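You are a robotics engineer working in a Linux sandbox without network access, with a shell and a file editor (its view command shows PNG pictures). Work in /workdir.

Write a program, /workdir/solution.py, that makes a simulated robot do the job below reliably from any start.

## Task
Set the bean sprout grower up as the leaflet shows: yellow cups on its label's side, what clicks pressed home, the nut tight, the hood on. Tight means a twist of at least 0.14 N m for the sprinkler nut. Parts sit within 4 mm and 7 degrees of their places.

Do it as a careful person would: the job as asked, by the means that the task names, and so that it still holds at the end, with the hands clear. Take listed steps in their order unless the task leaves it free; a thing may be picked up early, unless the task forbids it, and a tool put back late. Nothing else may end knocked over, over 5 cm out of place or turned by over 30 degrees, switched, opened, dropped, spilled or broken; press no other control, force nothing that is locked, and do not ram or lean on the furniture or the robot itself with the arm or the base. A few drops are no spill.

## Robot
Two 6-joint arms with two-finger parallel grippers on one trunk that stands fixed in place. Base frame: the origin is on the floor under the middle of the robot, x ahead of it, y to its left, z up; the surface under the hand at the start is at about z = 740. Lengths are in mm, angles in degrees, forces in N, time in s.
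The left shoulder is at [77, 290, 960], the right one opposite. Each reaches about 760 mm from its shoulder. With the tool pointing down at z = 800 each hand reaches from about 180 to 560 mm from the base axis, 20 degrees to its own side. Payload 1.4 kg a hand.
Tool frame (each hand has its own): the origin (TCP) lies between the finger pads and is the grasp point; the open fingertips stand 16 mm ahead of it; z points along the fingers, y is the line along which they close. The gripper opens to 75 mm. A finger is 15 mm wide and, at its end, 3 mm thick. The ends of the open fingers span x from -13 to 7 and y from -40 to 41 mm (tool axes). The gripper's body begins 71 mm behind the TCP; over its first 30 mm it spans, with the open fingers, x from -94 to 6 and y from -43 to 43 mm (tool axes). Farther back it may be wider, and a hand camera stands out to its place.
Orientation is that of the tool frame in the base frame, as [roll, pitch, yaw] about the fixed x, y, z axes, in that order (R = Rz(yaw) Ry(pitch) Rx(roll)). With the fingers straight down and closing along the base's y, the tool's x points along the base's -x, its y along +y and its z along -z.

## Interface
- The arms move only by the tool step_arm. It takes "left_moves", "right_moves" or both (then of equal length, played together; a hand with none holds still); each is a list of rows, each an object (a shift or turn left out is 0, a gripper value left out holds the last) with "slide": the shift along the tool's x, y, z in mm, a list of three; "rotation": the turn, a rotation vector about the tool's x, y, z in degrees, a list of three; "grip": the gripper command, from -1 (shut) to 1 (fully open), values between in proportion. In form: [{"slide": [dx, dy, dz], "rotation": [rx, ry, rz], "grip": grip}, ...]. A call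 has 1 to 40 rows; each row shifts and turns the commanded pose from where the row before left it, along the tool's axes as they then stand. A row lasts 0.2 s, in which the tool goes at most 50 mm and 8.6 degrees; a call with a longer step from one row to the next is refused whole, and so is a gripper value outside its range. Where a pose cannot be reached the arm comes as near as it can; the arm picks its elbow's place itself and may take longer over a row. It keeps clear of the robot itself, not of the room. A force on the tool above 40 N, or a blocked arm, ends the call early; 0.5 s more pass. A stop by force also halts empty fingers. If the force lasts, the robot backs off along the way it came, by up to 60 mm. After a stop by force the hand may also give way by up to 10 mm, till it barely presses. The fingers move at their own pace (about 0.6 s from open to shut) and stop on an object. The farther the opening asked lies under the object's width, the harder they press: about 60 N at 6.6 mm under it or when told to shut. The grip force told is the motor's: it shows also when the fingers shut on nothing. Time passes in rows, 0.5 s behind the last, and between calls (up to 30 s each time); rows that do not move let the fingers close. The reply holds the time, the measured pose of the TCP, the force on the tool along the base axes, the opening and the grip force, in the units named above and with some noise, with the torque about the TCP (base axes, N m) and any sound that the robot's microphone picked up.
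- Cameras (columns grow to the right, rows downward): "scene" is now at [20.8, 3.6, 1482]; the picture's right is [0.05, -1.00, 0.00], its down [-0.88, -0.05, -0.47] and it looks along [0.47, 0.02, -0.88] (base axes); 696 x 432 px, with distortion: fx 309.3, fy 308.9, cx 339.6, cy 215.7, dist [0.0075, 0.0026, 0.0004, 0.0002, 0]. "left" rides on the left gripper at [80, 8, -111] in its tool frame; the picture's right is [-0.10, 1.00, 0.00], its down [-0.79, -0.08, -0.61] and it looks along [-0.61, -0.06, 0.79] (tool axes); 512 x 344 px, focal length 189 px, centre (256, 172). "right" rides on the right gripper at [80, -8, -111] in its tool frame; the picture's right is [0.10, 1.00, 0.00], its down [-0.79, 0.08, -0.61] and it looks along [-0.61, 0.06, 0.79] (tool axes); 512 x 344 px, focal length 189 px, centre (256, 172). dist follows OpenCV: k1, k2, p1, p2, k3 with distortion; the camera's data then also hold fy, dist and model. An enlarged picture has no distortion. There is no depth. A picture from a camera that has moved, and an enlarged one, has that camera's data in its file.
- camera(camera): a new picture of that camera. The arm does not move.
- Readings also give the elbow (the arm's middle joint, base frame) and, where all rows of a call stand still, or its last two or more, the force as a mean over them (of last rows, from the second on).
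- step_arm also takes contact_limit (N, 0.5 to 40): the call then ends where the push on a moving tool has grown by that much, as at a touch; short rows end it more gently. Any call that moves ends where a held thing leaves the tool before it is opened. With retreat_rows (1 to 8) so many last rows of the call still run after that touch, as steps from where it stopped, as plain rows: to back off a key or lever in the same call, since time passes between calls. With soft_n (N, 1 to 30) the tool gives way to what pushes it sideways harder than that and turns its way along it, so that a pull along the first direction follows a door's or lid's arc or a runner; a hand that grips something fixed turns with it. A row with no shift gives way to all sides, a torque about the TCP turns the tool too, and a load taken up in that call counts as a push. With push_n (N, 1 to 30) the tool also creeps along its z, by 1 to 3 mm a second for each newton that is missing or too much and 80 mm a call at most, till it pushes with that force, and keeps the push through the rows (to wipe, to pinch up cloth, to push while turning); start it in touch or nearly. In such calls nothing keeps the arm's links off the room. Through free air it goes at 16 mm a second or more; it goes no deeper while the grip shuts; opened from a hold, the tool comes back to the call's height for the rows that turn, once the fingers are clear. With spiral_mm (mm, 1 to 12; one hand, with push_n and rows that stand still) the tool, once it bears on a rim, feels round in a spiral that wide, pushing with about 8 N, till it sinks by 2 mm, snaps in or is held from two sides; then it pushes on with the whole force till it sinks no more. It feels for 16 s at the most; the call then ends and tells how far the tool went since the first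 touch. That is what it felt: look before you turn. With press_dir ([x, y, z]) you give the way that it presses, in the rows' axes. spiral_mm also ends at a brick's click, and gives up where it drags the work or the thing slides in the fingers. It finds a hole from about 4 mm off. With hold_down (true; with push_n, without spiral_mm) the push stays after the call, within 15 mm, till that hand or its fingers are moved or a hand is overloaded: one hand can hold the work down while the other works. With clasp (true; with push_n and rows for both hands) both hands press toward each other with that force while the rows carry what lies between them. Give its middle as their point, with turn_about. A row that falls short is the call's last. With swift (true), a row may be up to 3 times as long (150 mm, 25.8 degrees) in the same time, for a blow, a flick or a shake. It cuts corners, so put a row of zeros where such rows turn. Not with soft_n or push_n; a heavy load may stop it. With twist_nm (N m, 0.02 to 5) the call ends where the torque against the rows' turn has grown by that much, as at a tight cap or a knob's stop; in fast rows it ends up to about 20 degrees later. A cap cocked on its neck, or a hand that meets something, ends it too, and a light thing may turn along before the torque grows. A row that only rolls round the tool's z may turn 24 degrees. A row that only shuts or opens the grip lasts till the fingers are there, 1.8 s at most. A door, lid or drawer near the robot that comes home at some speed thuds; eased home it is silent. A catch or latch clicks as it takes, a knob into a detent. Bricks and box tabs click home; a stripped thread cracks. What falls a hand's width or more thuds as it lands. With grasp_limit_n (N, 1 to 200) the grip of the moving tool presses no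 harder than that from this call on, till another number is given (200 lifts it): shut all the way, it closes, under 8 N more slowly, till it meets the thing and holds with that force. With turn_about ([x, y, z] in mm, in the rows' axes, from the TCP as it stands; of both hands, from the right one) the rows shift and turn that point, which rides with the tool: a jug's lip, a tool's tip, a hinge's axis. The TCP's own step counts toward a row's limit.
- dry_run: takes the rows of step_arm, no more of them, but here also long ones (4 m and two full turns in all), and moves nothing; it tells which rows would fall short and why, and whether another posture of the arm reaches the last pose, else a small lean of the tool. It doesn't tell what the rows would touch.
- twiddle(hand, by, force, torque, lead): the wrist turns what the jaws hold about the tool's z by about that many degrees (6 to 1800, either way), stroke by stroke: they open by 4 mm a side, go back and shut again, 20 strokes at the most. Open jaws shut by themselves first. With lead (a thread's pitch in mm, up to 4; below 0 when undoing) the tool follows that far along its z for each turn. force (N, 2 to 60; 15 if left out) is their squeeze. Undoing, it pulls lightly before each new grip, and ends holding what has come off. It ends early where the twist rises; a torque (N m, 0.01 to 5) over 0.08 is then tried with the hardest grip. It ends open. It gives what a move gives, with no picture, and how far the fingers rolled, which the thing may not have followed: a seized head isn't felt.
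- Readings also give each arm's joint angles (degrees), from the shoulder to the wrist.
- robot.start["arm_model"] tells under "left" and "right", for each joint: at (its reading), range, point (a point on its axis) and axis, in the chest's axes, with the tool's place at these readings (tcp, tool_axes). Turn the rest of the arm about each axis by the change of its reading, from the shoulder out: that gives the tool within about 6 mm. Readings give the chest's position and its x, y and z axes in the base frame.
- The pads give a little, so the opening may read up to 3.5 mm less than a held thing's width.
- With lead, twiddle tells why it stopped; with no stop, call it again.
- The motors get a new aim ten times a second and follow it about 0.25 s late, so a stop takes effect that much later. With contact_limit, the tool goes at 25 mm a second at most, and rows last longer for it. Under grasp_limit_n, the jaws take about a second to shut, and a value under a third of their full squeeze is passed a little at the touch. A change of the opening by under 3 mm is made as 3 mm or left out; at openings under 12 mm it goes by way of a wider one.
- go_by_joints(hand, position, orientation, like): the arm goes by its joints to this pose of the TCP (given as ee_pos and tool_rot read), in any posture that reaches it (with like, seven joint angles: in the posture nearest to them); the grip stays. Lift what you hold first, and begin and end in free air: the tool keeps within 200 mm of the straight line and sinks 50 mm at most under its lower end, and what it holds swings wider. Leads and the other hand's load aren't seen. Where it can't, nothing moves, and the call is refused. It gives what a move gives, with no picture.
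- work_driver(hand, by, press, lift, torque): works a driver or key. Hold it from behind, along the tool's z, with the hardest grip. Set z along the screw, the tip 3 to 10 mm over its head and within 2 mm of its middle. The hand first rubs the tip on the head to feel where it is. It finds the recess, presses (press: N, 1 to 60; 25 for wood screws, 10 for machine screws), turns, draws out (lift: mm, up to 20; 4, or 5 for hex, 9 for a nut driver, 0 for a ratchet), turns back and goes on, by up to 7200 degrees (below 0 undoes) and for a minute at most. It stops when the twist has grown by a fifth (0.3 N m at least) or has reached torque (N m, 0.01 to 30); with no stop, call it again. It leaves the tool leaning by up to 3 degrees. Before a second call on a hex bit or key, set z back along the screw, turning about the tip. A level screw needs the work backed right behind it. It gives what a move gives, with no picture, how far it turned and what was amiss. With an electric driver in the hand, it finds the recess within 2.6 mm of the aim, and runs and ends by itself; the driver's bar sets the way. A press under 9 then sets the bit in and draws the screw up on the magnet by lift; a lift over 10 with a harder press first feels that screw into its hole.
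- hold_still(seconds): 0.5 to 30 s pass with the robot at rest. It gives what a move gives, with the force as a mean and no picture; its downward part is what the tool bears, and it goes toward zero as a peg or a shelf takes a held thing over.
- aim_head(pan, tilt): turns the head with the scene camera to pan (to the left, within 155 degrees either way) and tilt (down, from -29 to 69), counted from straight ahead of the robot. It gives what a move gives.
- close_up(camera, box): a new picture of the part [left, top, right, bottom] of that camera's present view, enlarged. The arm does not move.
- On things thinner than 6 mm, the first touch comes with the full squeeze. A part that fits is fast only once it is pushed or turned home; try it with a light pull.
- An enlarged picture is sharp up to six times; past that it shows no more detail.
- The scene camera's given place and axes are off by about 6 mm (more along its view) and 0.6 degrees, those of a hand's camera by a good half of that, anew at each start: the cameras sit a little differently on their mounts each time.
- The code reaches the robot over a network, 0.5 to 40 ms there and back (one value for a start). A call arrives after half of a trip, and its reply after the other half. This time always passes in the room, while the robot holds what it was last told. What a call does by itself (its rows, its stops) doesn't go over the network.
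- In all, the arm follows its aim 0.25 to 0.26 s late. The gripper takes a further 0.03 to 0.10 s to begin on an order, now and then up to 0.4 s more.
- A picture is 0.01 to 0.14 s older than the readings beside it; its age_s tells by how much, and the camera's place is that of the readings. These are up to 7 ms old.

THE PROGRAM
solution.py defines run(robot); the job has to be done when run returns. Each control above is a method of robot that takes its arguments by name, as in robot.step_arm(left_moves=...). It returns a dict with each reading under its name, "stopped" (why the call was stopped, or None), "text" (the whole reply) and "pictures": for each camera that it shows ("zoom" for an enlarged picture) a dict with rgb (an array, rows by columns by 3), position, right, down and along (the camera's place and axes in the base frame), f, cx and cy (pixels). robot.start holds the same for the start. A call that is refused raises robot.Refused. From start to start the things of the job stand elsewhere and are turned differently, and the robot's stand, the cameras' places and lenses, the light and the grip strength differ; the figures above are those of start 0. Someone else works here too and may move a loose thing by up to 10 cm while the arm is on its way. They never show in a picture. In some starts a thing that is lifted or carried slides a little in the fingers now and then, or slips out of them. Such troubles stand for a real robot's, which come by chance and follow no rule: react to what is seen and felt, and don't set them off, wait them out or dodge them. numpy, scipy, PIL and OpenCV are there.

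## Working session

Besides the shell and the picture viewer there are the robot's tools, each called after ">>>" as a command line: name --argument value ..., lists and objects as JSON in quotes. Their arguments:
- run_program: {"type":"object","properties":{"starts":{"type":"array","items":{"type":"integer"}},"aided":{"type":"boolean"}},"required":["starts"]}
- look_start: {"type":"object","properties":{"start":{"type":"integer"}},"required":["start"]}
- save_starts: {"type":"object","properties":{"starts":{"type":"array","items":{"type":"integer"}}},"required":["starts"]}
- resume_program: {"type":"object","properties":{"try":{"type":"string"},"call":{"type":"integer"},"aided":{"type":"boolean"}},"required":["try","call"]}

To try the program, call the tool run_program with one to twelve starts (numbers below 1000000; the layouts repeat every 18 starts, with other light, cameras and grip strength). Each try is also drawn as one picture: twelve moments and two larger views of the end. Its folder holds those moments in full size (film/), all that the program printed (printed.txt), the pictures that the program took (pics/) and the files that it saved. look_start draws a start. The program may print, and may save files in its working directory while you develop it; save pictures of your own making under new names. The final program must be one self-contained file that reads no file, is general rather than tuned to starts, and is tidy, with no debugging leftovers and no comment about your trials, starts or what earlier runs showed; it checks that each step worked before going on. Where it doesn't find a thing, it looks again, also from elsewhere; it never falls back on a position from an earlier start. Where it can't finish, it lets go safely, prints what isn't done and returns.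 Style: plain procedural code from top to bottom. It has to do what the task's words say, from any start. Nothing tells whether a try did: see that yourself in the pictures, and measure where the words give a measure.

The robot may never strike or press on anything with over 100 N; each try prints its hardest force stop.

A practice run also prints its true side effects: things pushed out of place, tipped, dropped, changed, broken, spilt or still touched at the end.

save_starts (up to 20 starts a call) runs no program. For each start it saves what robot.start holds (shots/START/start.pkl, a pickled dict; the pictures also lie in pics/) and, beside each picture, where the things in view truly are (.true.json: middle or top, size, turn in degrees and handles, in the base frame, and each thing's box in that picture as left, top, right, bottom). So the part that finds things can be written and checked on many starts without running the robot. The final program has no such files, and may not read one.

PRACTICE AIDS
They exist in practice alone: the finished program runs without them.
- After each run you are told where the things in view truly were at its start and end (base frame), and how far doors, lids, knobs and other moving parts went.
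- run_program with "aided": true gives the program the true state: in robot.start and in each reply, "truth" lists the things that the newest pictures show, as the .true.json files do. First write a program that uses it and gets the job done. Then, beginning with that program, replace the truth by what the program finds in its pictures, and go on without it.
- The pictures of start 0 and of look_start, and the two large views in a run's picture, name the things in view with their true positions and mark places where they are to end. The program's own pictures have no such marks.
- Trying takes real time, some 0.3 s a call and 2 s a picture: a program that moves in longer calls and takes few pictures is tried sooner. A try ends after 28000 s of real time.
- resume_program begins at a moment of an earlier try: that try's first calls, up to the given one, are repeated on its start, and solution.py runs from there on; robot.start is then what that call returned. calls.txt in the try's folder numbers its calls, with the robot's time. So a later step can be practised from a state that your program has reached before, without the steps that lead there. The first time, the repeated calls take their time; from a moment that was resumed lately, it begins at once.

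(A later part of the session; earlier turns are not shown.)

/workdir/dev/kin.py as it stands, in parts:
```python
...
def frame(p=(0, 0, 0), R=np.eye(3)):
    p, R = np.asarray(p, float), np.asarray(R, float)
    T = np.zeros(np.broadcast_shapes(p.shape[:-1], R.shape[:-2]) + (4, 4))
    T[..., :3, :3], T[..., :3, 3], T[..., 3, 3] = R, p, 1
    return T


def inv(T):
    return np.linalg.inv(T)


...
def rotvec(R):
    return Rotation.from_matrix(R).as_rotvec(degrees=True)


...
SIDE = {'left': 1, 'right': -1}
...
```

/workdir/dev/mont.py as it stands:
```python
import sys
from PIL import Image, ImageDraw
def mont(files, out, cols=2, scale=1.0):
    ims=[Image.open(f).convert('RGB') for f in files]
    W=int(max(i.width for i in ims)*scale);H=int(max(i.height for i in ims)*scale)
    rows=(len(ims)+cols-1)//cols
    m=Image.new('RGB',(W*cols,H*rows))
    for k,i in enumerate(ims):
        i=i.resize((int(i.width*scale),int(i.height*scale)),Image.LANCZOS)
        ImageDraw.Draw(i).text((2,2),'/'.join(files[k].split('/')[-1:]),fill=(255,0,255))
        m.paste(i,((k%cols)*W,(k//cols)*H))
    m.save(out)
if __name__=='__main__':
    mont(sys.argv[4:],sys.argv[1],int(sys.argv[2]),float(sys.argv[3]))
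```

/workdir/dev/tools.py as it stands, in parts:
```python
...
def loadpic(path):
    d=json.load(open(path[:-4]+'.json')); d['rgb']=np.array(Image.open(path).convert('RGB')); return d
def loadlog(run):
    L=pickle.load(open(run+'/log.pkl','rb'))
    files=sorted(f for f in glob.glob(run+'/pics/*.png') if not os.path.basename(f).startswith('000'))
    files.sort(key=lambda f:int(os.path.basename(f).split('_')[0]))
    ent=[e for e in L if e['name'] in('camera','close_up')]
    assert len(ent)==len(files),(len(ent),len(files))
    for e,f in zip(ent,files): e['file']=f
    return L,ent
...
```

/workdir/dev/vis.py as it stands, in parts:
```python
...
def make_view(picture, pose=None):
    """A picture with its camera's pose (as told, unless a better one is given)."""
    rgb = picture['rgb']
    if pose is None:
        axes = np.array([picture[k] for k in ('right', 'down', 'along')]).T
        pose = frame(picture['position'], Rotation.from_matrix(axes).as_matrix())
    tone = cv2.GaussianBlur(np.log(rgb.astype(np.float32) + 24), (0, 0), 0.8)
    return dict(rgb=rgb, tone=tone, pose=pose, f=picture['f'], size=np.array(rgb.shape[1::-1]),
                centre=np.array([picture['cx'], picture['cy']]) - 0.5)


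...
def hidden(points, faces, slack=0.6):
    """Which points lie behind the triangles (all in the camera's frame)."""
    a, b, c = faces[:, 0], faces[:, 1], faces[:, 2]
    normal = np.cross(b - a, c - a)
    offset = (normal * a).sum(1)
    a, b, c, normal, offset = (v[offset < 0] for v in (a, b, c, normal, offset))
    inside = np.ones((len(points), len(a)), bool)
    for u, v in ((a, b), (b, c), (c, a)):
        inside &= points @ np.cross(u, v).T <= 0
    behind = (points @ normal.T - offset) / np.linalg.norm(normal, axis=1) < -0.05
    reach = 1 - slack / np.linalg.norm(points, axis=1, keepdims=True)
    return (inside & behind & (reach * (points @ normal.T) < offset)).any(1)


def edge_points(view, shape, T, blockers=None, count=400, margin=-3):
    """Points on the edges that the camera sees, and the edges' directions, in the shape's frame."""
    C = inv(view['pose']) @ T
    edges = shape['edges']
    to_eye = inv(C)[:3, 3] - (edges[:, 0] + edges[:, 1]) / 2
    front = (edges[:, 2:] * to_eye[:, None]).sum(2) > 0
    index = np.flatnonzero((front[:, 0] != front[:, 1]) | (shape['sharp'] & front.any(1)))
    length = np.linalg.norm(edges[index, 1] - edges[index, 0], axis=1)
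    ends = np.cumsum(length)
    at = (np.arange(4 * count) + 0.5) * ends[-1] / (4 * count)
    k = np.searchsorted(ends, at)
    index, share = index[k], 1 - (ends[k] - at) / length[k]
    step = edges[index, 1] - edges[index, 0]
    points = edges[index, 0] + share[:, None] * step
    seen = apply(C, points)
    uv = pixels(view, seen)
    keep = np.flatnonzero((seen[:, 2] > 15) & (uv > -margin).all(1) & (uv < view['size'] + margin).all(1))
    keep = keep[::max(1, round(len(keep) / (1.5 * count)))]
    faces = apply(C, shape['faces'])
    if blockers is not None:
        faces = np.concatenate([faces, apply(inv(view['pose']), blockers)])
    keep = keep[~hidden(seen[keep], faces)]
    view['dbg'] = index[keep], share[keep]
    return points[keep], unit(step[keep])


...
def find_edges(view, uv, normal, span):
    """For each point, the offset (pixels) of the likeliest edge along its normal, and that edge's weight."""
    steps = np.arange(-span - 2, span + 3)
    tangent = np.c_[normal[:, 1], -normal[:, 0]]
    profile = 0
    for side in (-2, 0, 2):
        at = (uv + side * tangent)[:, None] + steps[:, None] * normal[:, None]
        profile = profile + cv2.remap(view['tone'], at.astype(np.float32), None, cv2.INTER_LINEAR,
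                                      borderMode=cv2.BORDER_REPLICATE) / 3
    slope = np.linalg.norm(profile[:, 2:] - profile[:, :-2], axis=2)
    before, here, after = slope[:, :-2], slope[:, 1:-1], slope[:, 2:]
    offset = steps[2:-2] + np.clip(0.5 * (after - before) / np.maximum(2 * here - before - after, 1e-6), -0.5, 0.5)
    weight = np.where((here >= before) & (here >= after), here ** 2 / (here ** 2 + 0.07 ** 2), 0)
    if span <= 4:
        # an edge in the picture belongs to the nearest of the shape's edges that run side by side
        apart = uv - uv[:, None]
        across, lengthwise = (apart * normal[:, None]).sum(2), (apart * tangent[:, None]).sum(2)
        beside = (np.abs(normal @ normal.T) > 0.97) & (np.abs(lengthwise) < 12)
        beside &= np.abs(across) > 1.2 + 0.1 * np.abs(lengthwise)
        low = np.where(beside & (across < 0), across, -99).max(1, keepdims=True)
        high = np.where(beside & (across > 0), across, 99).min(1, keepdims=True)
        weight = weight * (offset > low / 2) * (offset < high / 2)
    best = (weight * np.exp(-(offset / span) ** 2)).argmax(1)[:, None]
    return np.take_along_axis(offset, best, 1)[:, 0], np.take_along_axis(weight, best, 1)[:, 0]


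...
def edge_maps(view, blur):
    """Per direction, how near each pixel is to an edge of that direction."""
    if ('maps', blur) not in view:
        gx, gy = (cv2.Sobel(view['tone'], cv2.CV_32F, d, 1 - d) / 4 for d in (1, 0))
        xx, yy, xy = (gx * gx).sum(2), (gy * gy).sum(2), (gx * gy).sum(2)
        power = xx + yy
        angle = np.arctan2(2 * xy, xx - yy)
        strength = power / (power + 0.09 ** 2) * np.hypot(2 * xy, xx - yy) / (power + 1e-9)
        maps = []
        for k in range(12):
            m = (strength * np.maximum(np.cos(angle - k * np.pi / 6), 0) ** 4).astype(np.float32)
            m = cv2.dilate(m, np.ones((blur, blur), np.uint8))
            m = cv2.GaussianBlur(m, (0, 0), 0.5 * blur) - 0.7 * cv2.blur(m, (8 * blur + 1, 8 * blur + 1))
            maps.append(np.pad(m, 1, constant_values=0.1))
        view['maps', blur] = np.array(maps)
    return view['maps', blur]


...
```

```bash
cd /workdir && cat > dev/t.py <<'E'
for f in ('kin','vis','tools','shapes0'): exec(open('dev/%s.py'%f).read())
np.set_printoptions(precision=4)
L=pickle.load(open('runs/008_start0/log.pkl','rb'))
print(L[10]['r'])
X=np.array([np.r_[e['r']['right_ee_pos'],np.array(e['r']['right_tool_rot'])%360-[0,0,0]] for e in L[5:]]);X[:,4]=(X[:,4]+180)%360;print(X.std(0))
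print(np.array([e['r']['right_joint angles'] for e in L[5:]]).std(0))
out={h:[] for h in SIDE}
for s in range(18):
    d=pickle.load(open('shots/%d/start.pkl'%s,'rb'))
    for h in SIDE:
        T=frame(d[h+'_ee_pos'],Rotation.from_euler('xyz',d[h+'_tool_rot'],degrees=True).as_matrix())
        C=inv(T)@make_view(d['pictures'][h])['pose'];D=inv(CAM[h])@C;out[h].append(np.r_[C[:3,3],rotvec(D[:3,:3]),d['pictures'][h]['f']])
for h in SIDE: print(np.mean(out[h],0),np.std(out[h],0))
print({k:v for k,v in d['pictures']['left'].items() if k!='rgb'})
for run in ('runs/008_start0','runs/008_start3'):
    o=pickle.load(open(run+'/steps.pkl','rb'));P=[];N=[]
    for k in range(88,len(o)-1,2):
        (P if (o[k][1]-o[k-1][1])[1]>0 else N).append(o[k+1][1]-o[k+1][2])
    print(np.mean(P,0).round(2),np.std(P,0).round(2),np.mean(N,0).round(2),np.std(N,0).round(2))
E
python3 dev/t.py
```

```text
{'stopped': None, 't': 10.4, 'left_ee_pos': [486.2, 22.5, 893.4], 'left_tool_rot': [-179.6, 32.7, 147.1], 'left_wrist_force': [2.3, -1.0, -0.6], 'left_moment': [0.03, 0.01, 0.02], 'left_width': 75.0, 'left_finger_force': 0.1, 'left_joint angles': [33.0, 34.7, 0.0, 82.3, 30.3, 89.7, 0.0], 'left_elbow': [203.0, 207.1, 1177.0], 'right_ee_pos': [233.0, -483.4, 1018.3], 'right_tool_rot': [-179.7, 0.0, 179.7], 'right_wrist_force': [1.7, -3.2, 1.2], 'right_moment': [-0.02, -0.01, -0.04], 'right_width': 75.0, 'right_finger_force': 0.1, 'right_joint angles': [-40.1, 2.9, 0.0, 92.9, 84.0, 90.2, -39.8], 'right_elbow': [86.1, -322.0, 1224.0], "left joints allow a turn about the tool's z of": [120.0, -120.0], 'chest position': [0.2, 0.1, 960.0], 'chest axes': [[1.0, 0.0, 0.0], [0.0, 1.0, 0.0], [0.0, 0.0, 1.0]], 'head pan, tilt': [3.1, 62.1]}
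[0.5292 0.5299 0.2515 0.0446 0.0499 0.0609]
[0.     0.131  0.     0.1003 0.0674 0.0463 0.0689]
[  80.4885    7.8568 -110.5466    0.0044   -0.0053   -0.0012  189.3   ] [1.0113 0.6618 0.316  0.0566 0.0511 0.0518 0.    ]
[  80.4642   -7.8139 -110.9409    0.0008   -0.0032   -0.0084  189.3   ] [0.4439 0.3892 0.1482 0.0491 0.0646 0.0614 0.    ]
{'position': array([ 254.5,  213.9, 1082.7]), 'right': array([ 0.1037,  0.9945, -0.0109]), 'down': array([ 0.7888, -0.0755,  0.6099]), 'along': array([ 0.6058, -0.0719, -0.7924]), 'f': 189.3, 'cx': 256.0, 'cy': 172.0, 'age_s': 0.017}
[0.16 1.14 0.47 0.82 0.54 0.65] [0.11 0.11 0.22 0.15 0.13 0.13] [-0.24 -1.56 -0.73 -0.77 -0.58 -0.64] [0.09 0.2  0.17 0.18 0.12 0.09]
[0.2  1.05 0.52 0.58 0.44 0.5 ] [0.16 0.18 0.23 0.26 0.12 0.13] [-0.26 -1.47 -0.71 -0.47 -0.53 -0.34] [0.1  0.22 0.23 0.32 0.08 0.12]
```

```bash
cd /workdir && cat > dev/t.py <<'E'
for f in ('kin','vis','tools','shapes0'): exec(open('dev/%s.py'%f).read())
L=pickle.load(open('runs/008_start0/log.pkl','rb'))
for e in L[:12]+L[20::12]: print(e['r']['t'],e['r']['right_ee_pos'],e['r']['right_tool_rot'],e['r']['right_joint angles'],e['r']['left_ee_pos'])
L,E=loadlog('runs/007_start0')
for e in E:
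    if 'hand' in e:
        h=e['hand'];v=make_view(loadpic(e['file']));C=inv(e['arm'][h]['pose'])@v['pose'];print(e['tag'],C[:3,3],rotvec((inv(CAM[h])@C)[:3,:3]),e['r'].get('taken'))
E
python3 dev/t.py
```

```text
1.6 [234.6, -482.7, 1019.4] [-179.4, 0.3, 177.9] [-40.0, 3.0, 0.0, 92.5, 83.9, 90.2, -37.9] [311.6, 120.0, 974.6]
2.6 [233.4, -483.7, 1018.5] [-179.7, 0.0, 179.6] [-40.1, 3.0, 0.0, 92.8, 84.0, 90.2, -39.8] [460.6, 40.4, 869.7]
4.3 [233.3, -483.6, 1018.5] [-179.7, 0.0, 179.7] [-40.1, 3.0, 0.0, 92.8, 84.0, 90.2, -39.8] [484.2, 23.2, 892.1]
5.1 [233.3, -483.6, 1018.5] [-179.7, 0.0, 179.7] [-40.1, 3.0, 0.0, 92.8, 84.0, 90.2, -39.8] [484.2, 23.1, 892.3]
5.8 [233.2, -483.6, 1018.4] [-179.7, 0.0, 179.7] [-40.1, 3.0, 0.0, 92.8, 84.0, 90.2, -39.8] [484.8, 22.7, 892.8]
6.5 [233.2, -483.5, 1018.4] [-179.7, 0.0, 179.7] [-40.1, 3.0, 0.0, 92.8, 84.0, 90.2, -39.8] [485.7, 22.2, 893.1]
7.3 [233.2, -483.5, 1018.4] [-179.7, 0.0, 179.7] [-40.1, 2.9, 0.0, 92.8, 84.0, 90.2, -39.8] [485.8, 22.3, 893.2]
8.2 [233.1, -483.4, 1018.4] [-179.7, 0.0, 179.7] [-40.1, 2.9, 0.0, 92.8, 84.0, 90.2, -39.8] [486.0, 22.1, 893.4]
8.9 [233.1, -483.4, 1018.4] [-179.7, 0.0, 179.7] [-40.1, 2.9, 0.0, 92.8, 84.0, 90.2, -39.8] [486.0, 22.1, 893.5]
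9.7 [233.1, -483.4, 1018.3] [-179.7, 0.0, 179.7] [-40.1, 2.9, 0.0, 92.9, 84.0, 90.2, -39.8] [486.1, 22.3, 893.5]
10.4 [233.0, -483.4, 1018.3] [-179.7, 0.0, 179.7] [-40.1, 2.9, 0.0, 92.9, 84.0, 90.2, -39.8] [486.2, 22.5, 893.4]
11.1 [233.0, -483.3, 1018.3] [-179.7, 0.0, 179.7] [-40.1, 2.9, 0.0, 92.9, 84.0, 90.2, -39.8] [486.1, 22.3, 893.5]
17.8 [232.5, -483.0, 1018.2] [-179.8, -0.1, 179.7] [-40.1, 2.9, 0.0, 93.0, 84.0, 90.2, -39.8] [484.1, 23.9, 890.6]
26.7 [232.3, -482.7, 1018.2] [-179.8, -0.1, 179.7] [-40.1, 2.8, 0.0, 93.0, 84.1, 90.2, -39.8] [482.0, 27.8, 886.9]
35.8 [232.1, -482.6, 1018.2] [-179.8, -0.1, 179.7] [-40.1, 2.8, 0.0, 93.0, 84.1, 90.2, -39.8] [477.4, 33.3, 874.2]
46.7 [232.0, -482.3, 1018.5] [-179.8, -0.1, 179.8] [-40.1, 2.7, 0.0, 93.1, 84.1, 90.2, -39.9] [474.8, 35.8, 868.7]
55.5 [231.8, -482.2, 1018.6] [-179.8, -0.1, 179.8] [-40.1, 2.7, 0.0, 93.1, 84.1, 90.2, -39.9] [475.4, 33.9, 870.1]
64.4 [231.7, -482.1, 1018.6] [-179.8, -0.1, 179.8] [-40.1, 2.7, 0.0, 93.1, 84.1, 90.2, -39.9] [479.9, 29.4, 875.8]
75.7 [231.6, -481.9, 1018.7] [-179.8, -0.1, 179.8] [-40.1, 2.6, 0.0, 93.1, 84.2, 90.2, -39.9] [474.1, 36.2, 866.2]
84.6 [231.4, -481.8, 1018.7] [-179.8, 0.0, 179.8] [-40.1, 2.6, 0.0, 93.1, 84.2, 90.1, -39.9] [457.6, 56.8, 832.8]
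93.9 [231.3, -481.8, 1018.8] [-179.8, 0.0, 179.8] [-40.1, 2.6, 0.0, 93.2, 84.2, 90.1, -39.9] [468.2, 47.9, 851.2]
103.0 [231.3, -481.7, 1018.9] [-179.8, 0.0, 179.8] [-40.1, 2.5, 0.0, 93.2, 84.2, 90.1, -40.0] [468.5, 46.7, 851.6]
117.1 [231.2, -481.6, 1019.0] [-179.9, 0.0, 179.9] [-40.1, 2.5, 0.0, 93.2, 84.2, 90.1, -40.0] [470.8, 41.8, 859.2]
tank [  79.71    8.59 -110.43] [0.03 0.02 0.08] None
tank2 [  79.71    8.59 -110.43] [0.03 0.02 0.08] None
tank3 [  79.71    8.59 -110.43] [0.03 0.03 0.08] None
tank [  79.54    8.49 -110.33] [0.09 0.06 0.05] None
tank2 [  79.54    8.49 -110.33] [0.09 0.06 0.05] None
tank3 [  79.54    8.49 -110.33] [0.09 0.06 0.05] None
tank [  80.38   -7.57 -111.22] [-0.01  0.    0.03] None
tank2 [  80.38   -7.57 -111.22] [-0.01  0.    0.03] None
tank3 [  80.38   -7.57 -111.22] [-0.01  0.    0.03] None
tank [  80.89   -7.55 -111.14] [ 0.01 -0.01  0.02] None
tank2 [  80.89   -7.55 -111.14] [ 0.01 -0.01  0.02] None
tank3 [  80.89   -7.55 -111.14] [ 0.01 -0.01  0.02] None
```

```bash
mkdir -p /workdir/src && cd /workdir && cp dev/kin.py src/1_kin.py && python3 - <<'E'
s=open('dev/vis.py').read()
s=s.replace("""    tone = cv2.GaussianBlur(np.log(rgb.astype(np.float32) + 24), (0, 0), 0.8)
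""","""    tone = cv2.GaussianBlur(rgb.astype(np.float32) + 24, (0, 0), 0.8)
""")
s=s.replace("""    slope = np.linalg.norm(profile[:, 2:] - profile[:, :-2], axis=2)
""","""    rise = profile[:, 2:] - profile[:, :-2]
    contrast = np.linalg.norm(rise / profile[:, 1:-1], axis=2)[:, 1:-1]
    slope = np.linalg.norm(rise, axis=2)
""")
s=s.replace("here ** 2 / (here ** 2 + 0.07 ** 2), 0)","contrast ** 2 / (contrast ** 2 + 0.07 ** 2), 0)")
s=s.replace("cv2.Sobel(view['tone'], cv2.CV_32F","cv2.Sobel(np.log(view['tone']), cv2.CV_32F")
s=s.replace("""    a, b, c, normal, offset = (v[offset < 0] for v in (a, b, c, normal, offset))
""","""    rays, corners = (p[..., :2] / np.maximum(p[..., 2:], 1.0) for p in (points, faces))
    aside = (corners.min(1) > rays.max(0, initial=-9)) | (corners.max(1) < rays.min(0, initial=9))
    a, b, c, normal, offset = (v[(offset < 0) & ~aside.any(1)] for v in (a, b, c, normal, offset))
""")
open('dev/vis.py','w').write(s)
open('src/2_vis.py','w').write(s.replace("    view['dbg'] = index[keep], share[keep]\n",""))
E
cat > dev/c8.py <<'E'
for f in ('kin','vis','tools','shapes0'): exec(open('dev/%s.py'%f).read())
import shutil
print(open('dev/c3.py').read())
E
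python3 dev/c8.py
```

```text
for f in ('kin','vis','tools','shapes0'): exec(open(f'dev/{f}.py').read())
F={'tank':(tank,-25),'cup deck':(deck,-15),'smoked hood':(hood,-64),'riser pipe':(riser,-53),'sprinkler cross':(cross,-5),'bean weight':(weight,-15)}
data={}
for run in ('006_start0','006_start3','006_start15'):
    L,ent=loadlog('runs/'+run)
    for e in ent:
        if 'P' not in e: continue
        f,dz=F[e['tag']];v=make_view(loadpic(e['file']));p=np.r_[e['P'][:2],757 if f is cross else 749]
        G=[frame(p,turn(2,a)@rotmat([b,c,0])) for a in (-6,-3,0,3,6) for b,c in [(0,0),(3,0),(-3,0),(0,3),(0,-3)]]
        T,s,_=locate(v,f(),G,40 if f is deck else 25,[8,8,8,3,3,3],keep=5)
        data.setdefault(e['tag'],[]).append(dict(e=e,v=v,T=T,s=s,p=p,run=run))
        if f is deck and run=='006_start0': print('deck',e['n'],T[:3,3]-p,rotvec(T[:3,:3]),round(s,2))
ims=[]
for tag,D in data.items():
    f=F[tag][0];par=defaults(f);print(tag,np.array([d['s'] for d in D]))
    D=[d for d in D if d['s']>0.75*np.median([d['s'] for d in D])];data[tag]=D
    par,Ts=fit_dims(f,par,[k for k in par if k not in('top','h','l','rt') and not(k=='r' and f in(weight,riser))],[d['v'] for d in D],[d['T'] for d in D],[3,3,3,1,1,1],(4,4,3,3,2,2,2))
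    for d,T in zip(D,Ts): d['T']=T
    if f in(deck,hood,tank): ims+=[overlay(D[i]['v'],[(f(**par),Ts[i])],1.5,0.7) for i in(1,-1)]
sheet(ims,'pics/a.png',2)
pickle.dump([dict(run=d['run'],tag=t,hand=d['e']['hand'],arm=d['e']['arm'][d['e']['hand']],cam=d['v']['pose'],T=d['T'],p=d['p']) for t,D in data.items() for d in D],open('dev/kindata.pkl','wb'))
D=data['cup deck'];par={**defaults(deck),'t':0.05,'top':26.}
par,Ts=fit_dims(deck,par,['c','r','bo','bi','top'],[d['v'] for d in D],[d['T'] for d in D],[3,3,3,1,1,1],(4,4,3,3,2,2,2))
for d,T in zip(D,Ts): d['T']=T@frame([0,0,par['top']-30])
pickle.dump([dict(run=d['run'],tag=t,hand=d['e']['hand'],arm=d['e']['arm'][d['e']['hand']],cam=d['v']['pose'],T=d['T'],p=d['p']) for t,D in data.items() for d in D],open('dev/kindata.pkl','wb'))
```

```bash
cd /workdir && R=runs/005_start0/pics; python3 dev/mont.py /tmp/a.png 3 1 $R/078_zoom.png $R/087_zoom.png $R/104_zoom.png $R/186_zoom.png $R/194_zoom.png $R/178_zoom.png $R/163_zoom.png $R/036_zoom.png $R/053_zoom.png; grep -h -o '"name": "drain cap"[^}]*' shots/{2,3,9,15}/pics/*scene*.true.json
```

```text
"name": "drain cap", "centre": [378.0, -436.0, 751.0], "size": [22.0, 22.0, 20.0], "yaw": 41.0, "tilt": 90, "foot_top_z": [736.0, 766.0], "box": [525, 228, 538, 238]
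"name": "drain cap", "centre": [487.0, -431.0, 751.0], "size": [22.0, 22.0, 20.0], "yaw": 179.0, "tilt": 90, "foot_top_z": [738.0, 764.0], "box": [515, 196, 526, 205]
"name": "drain cap", "centre": [454.0, -535.0, 751.0], "size": [22.0, 22.0, 20.0], "yaw": -13.0, "tilt": 90, "foot_top_z": [738.0, 764.0]
"name": "drain cap", "centre": [502.0, -504.0, 750.0], "size": [22.0, 22.0, 20.0], "yaw": 37.0, "tilt": 180, "foot_top_z": [740.0, 760.0], "box": [535, 197, 548, 208]
```

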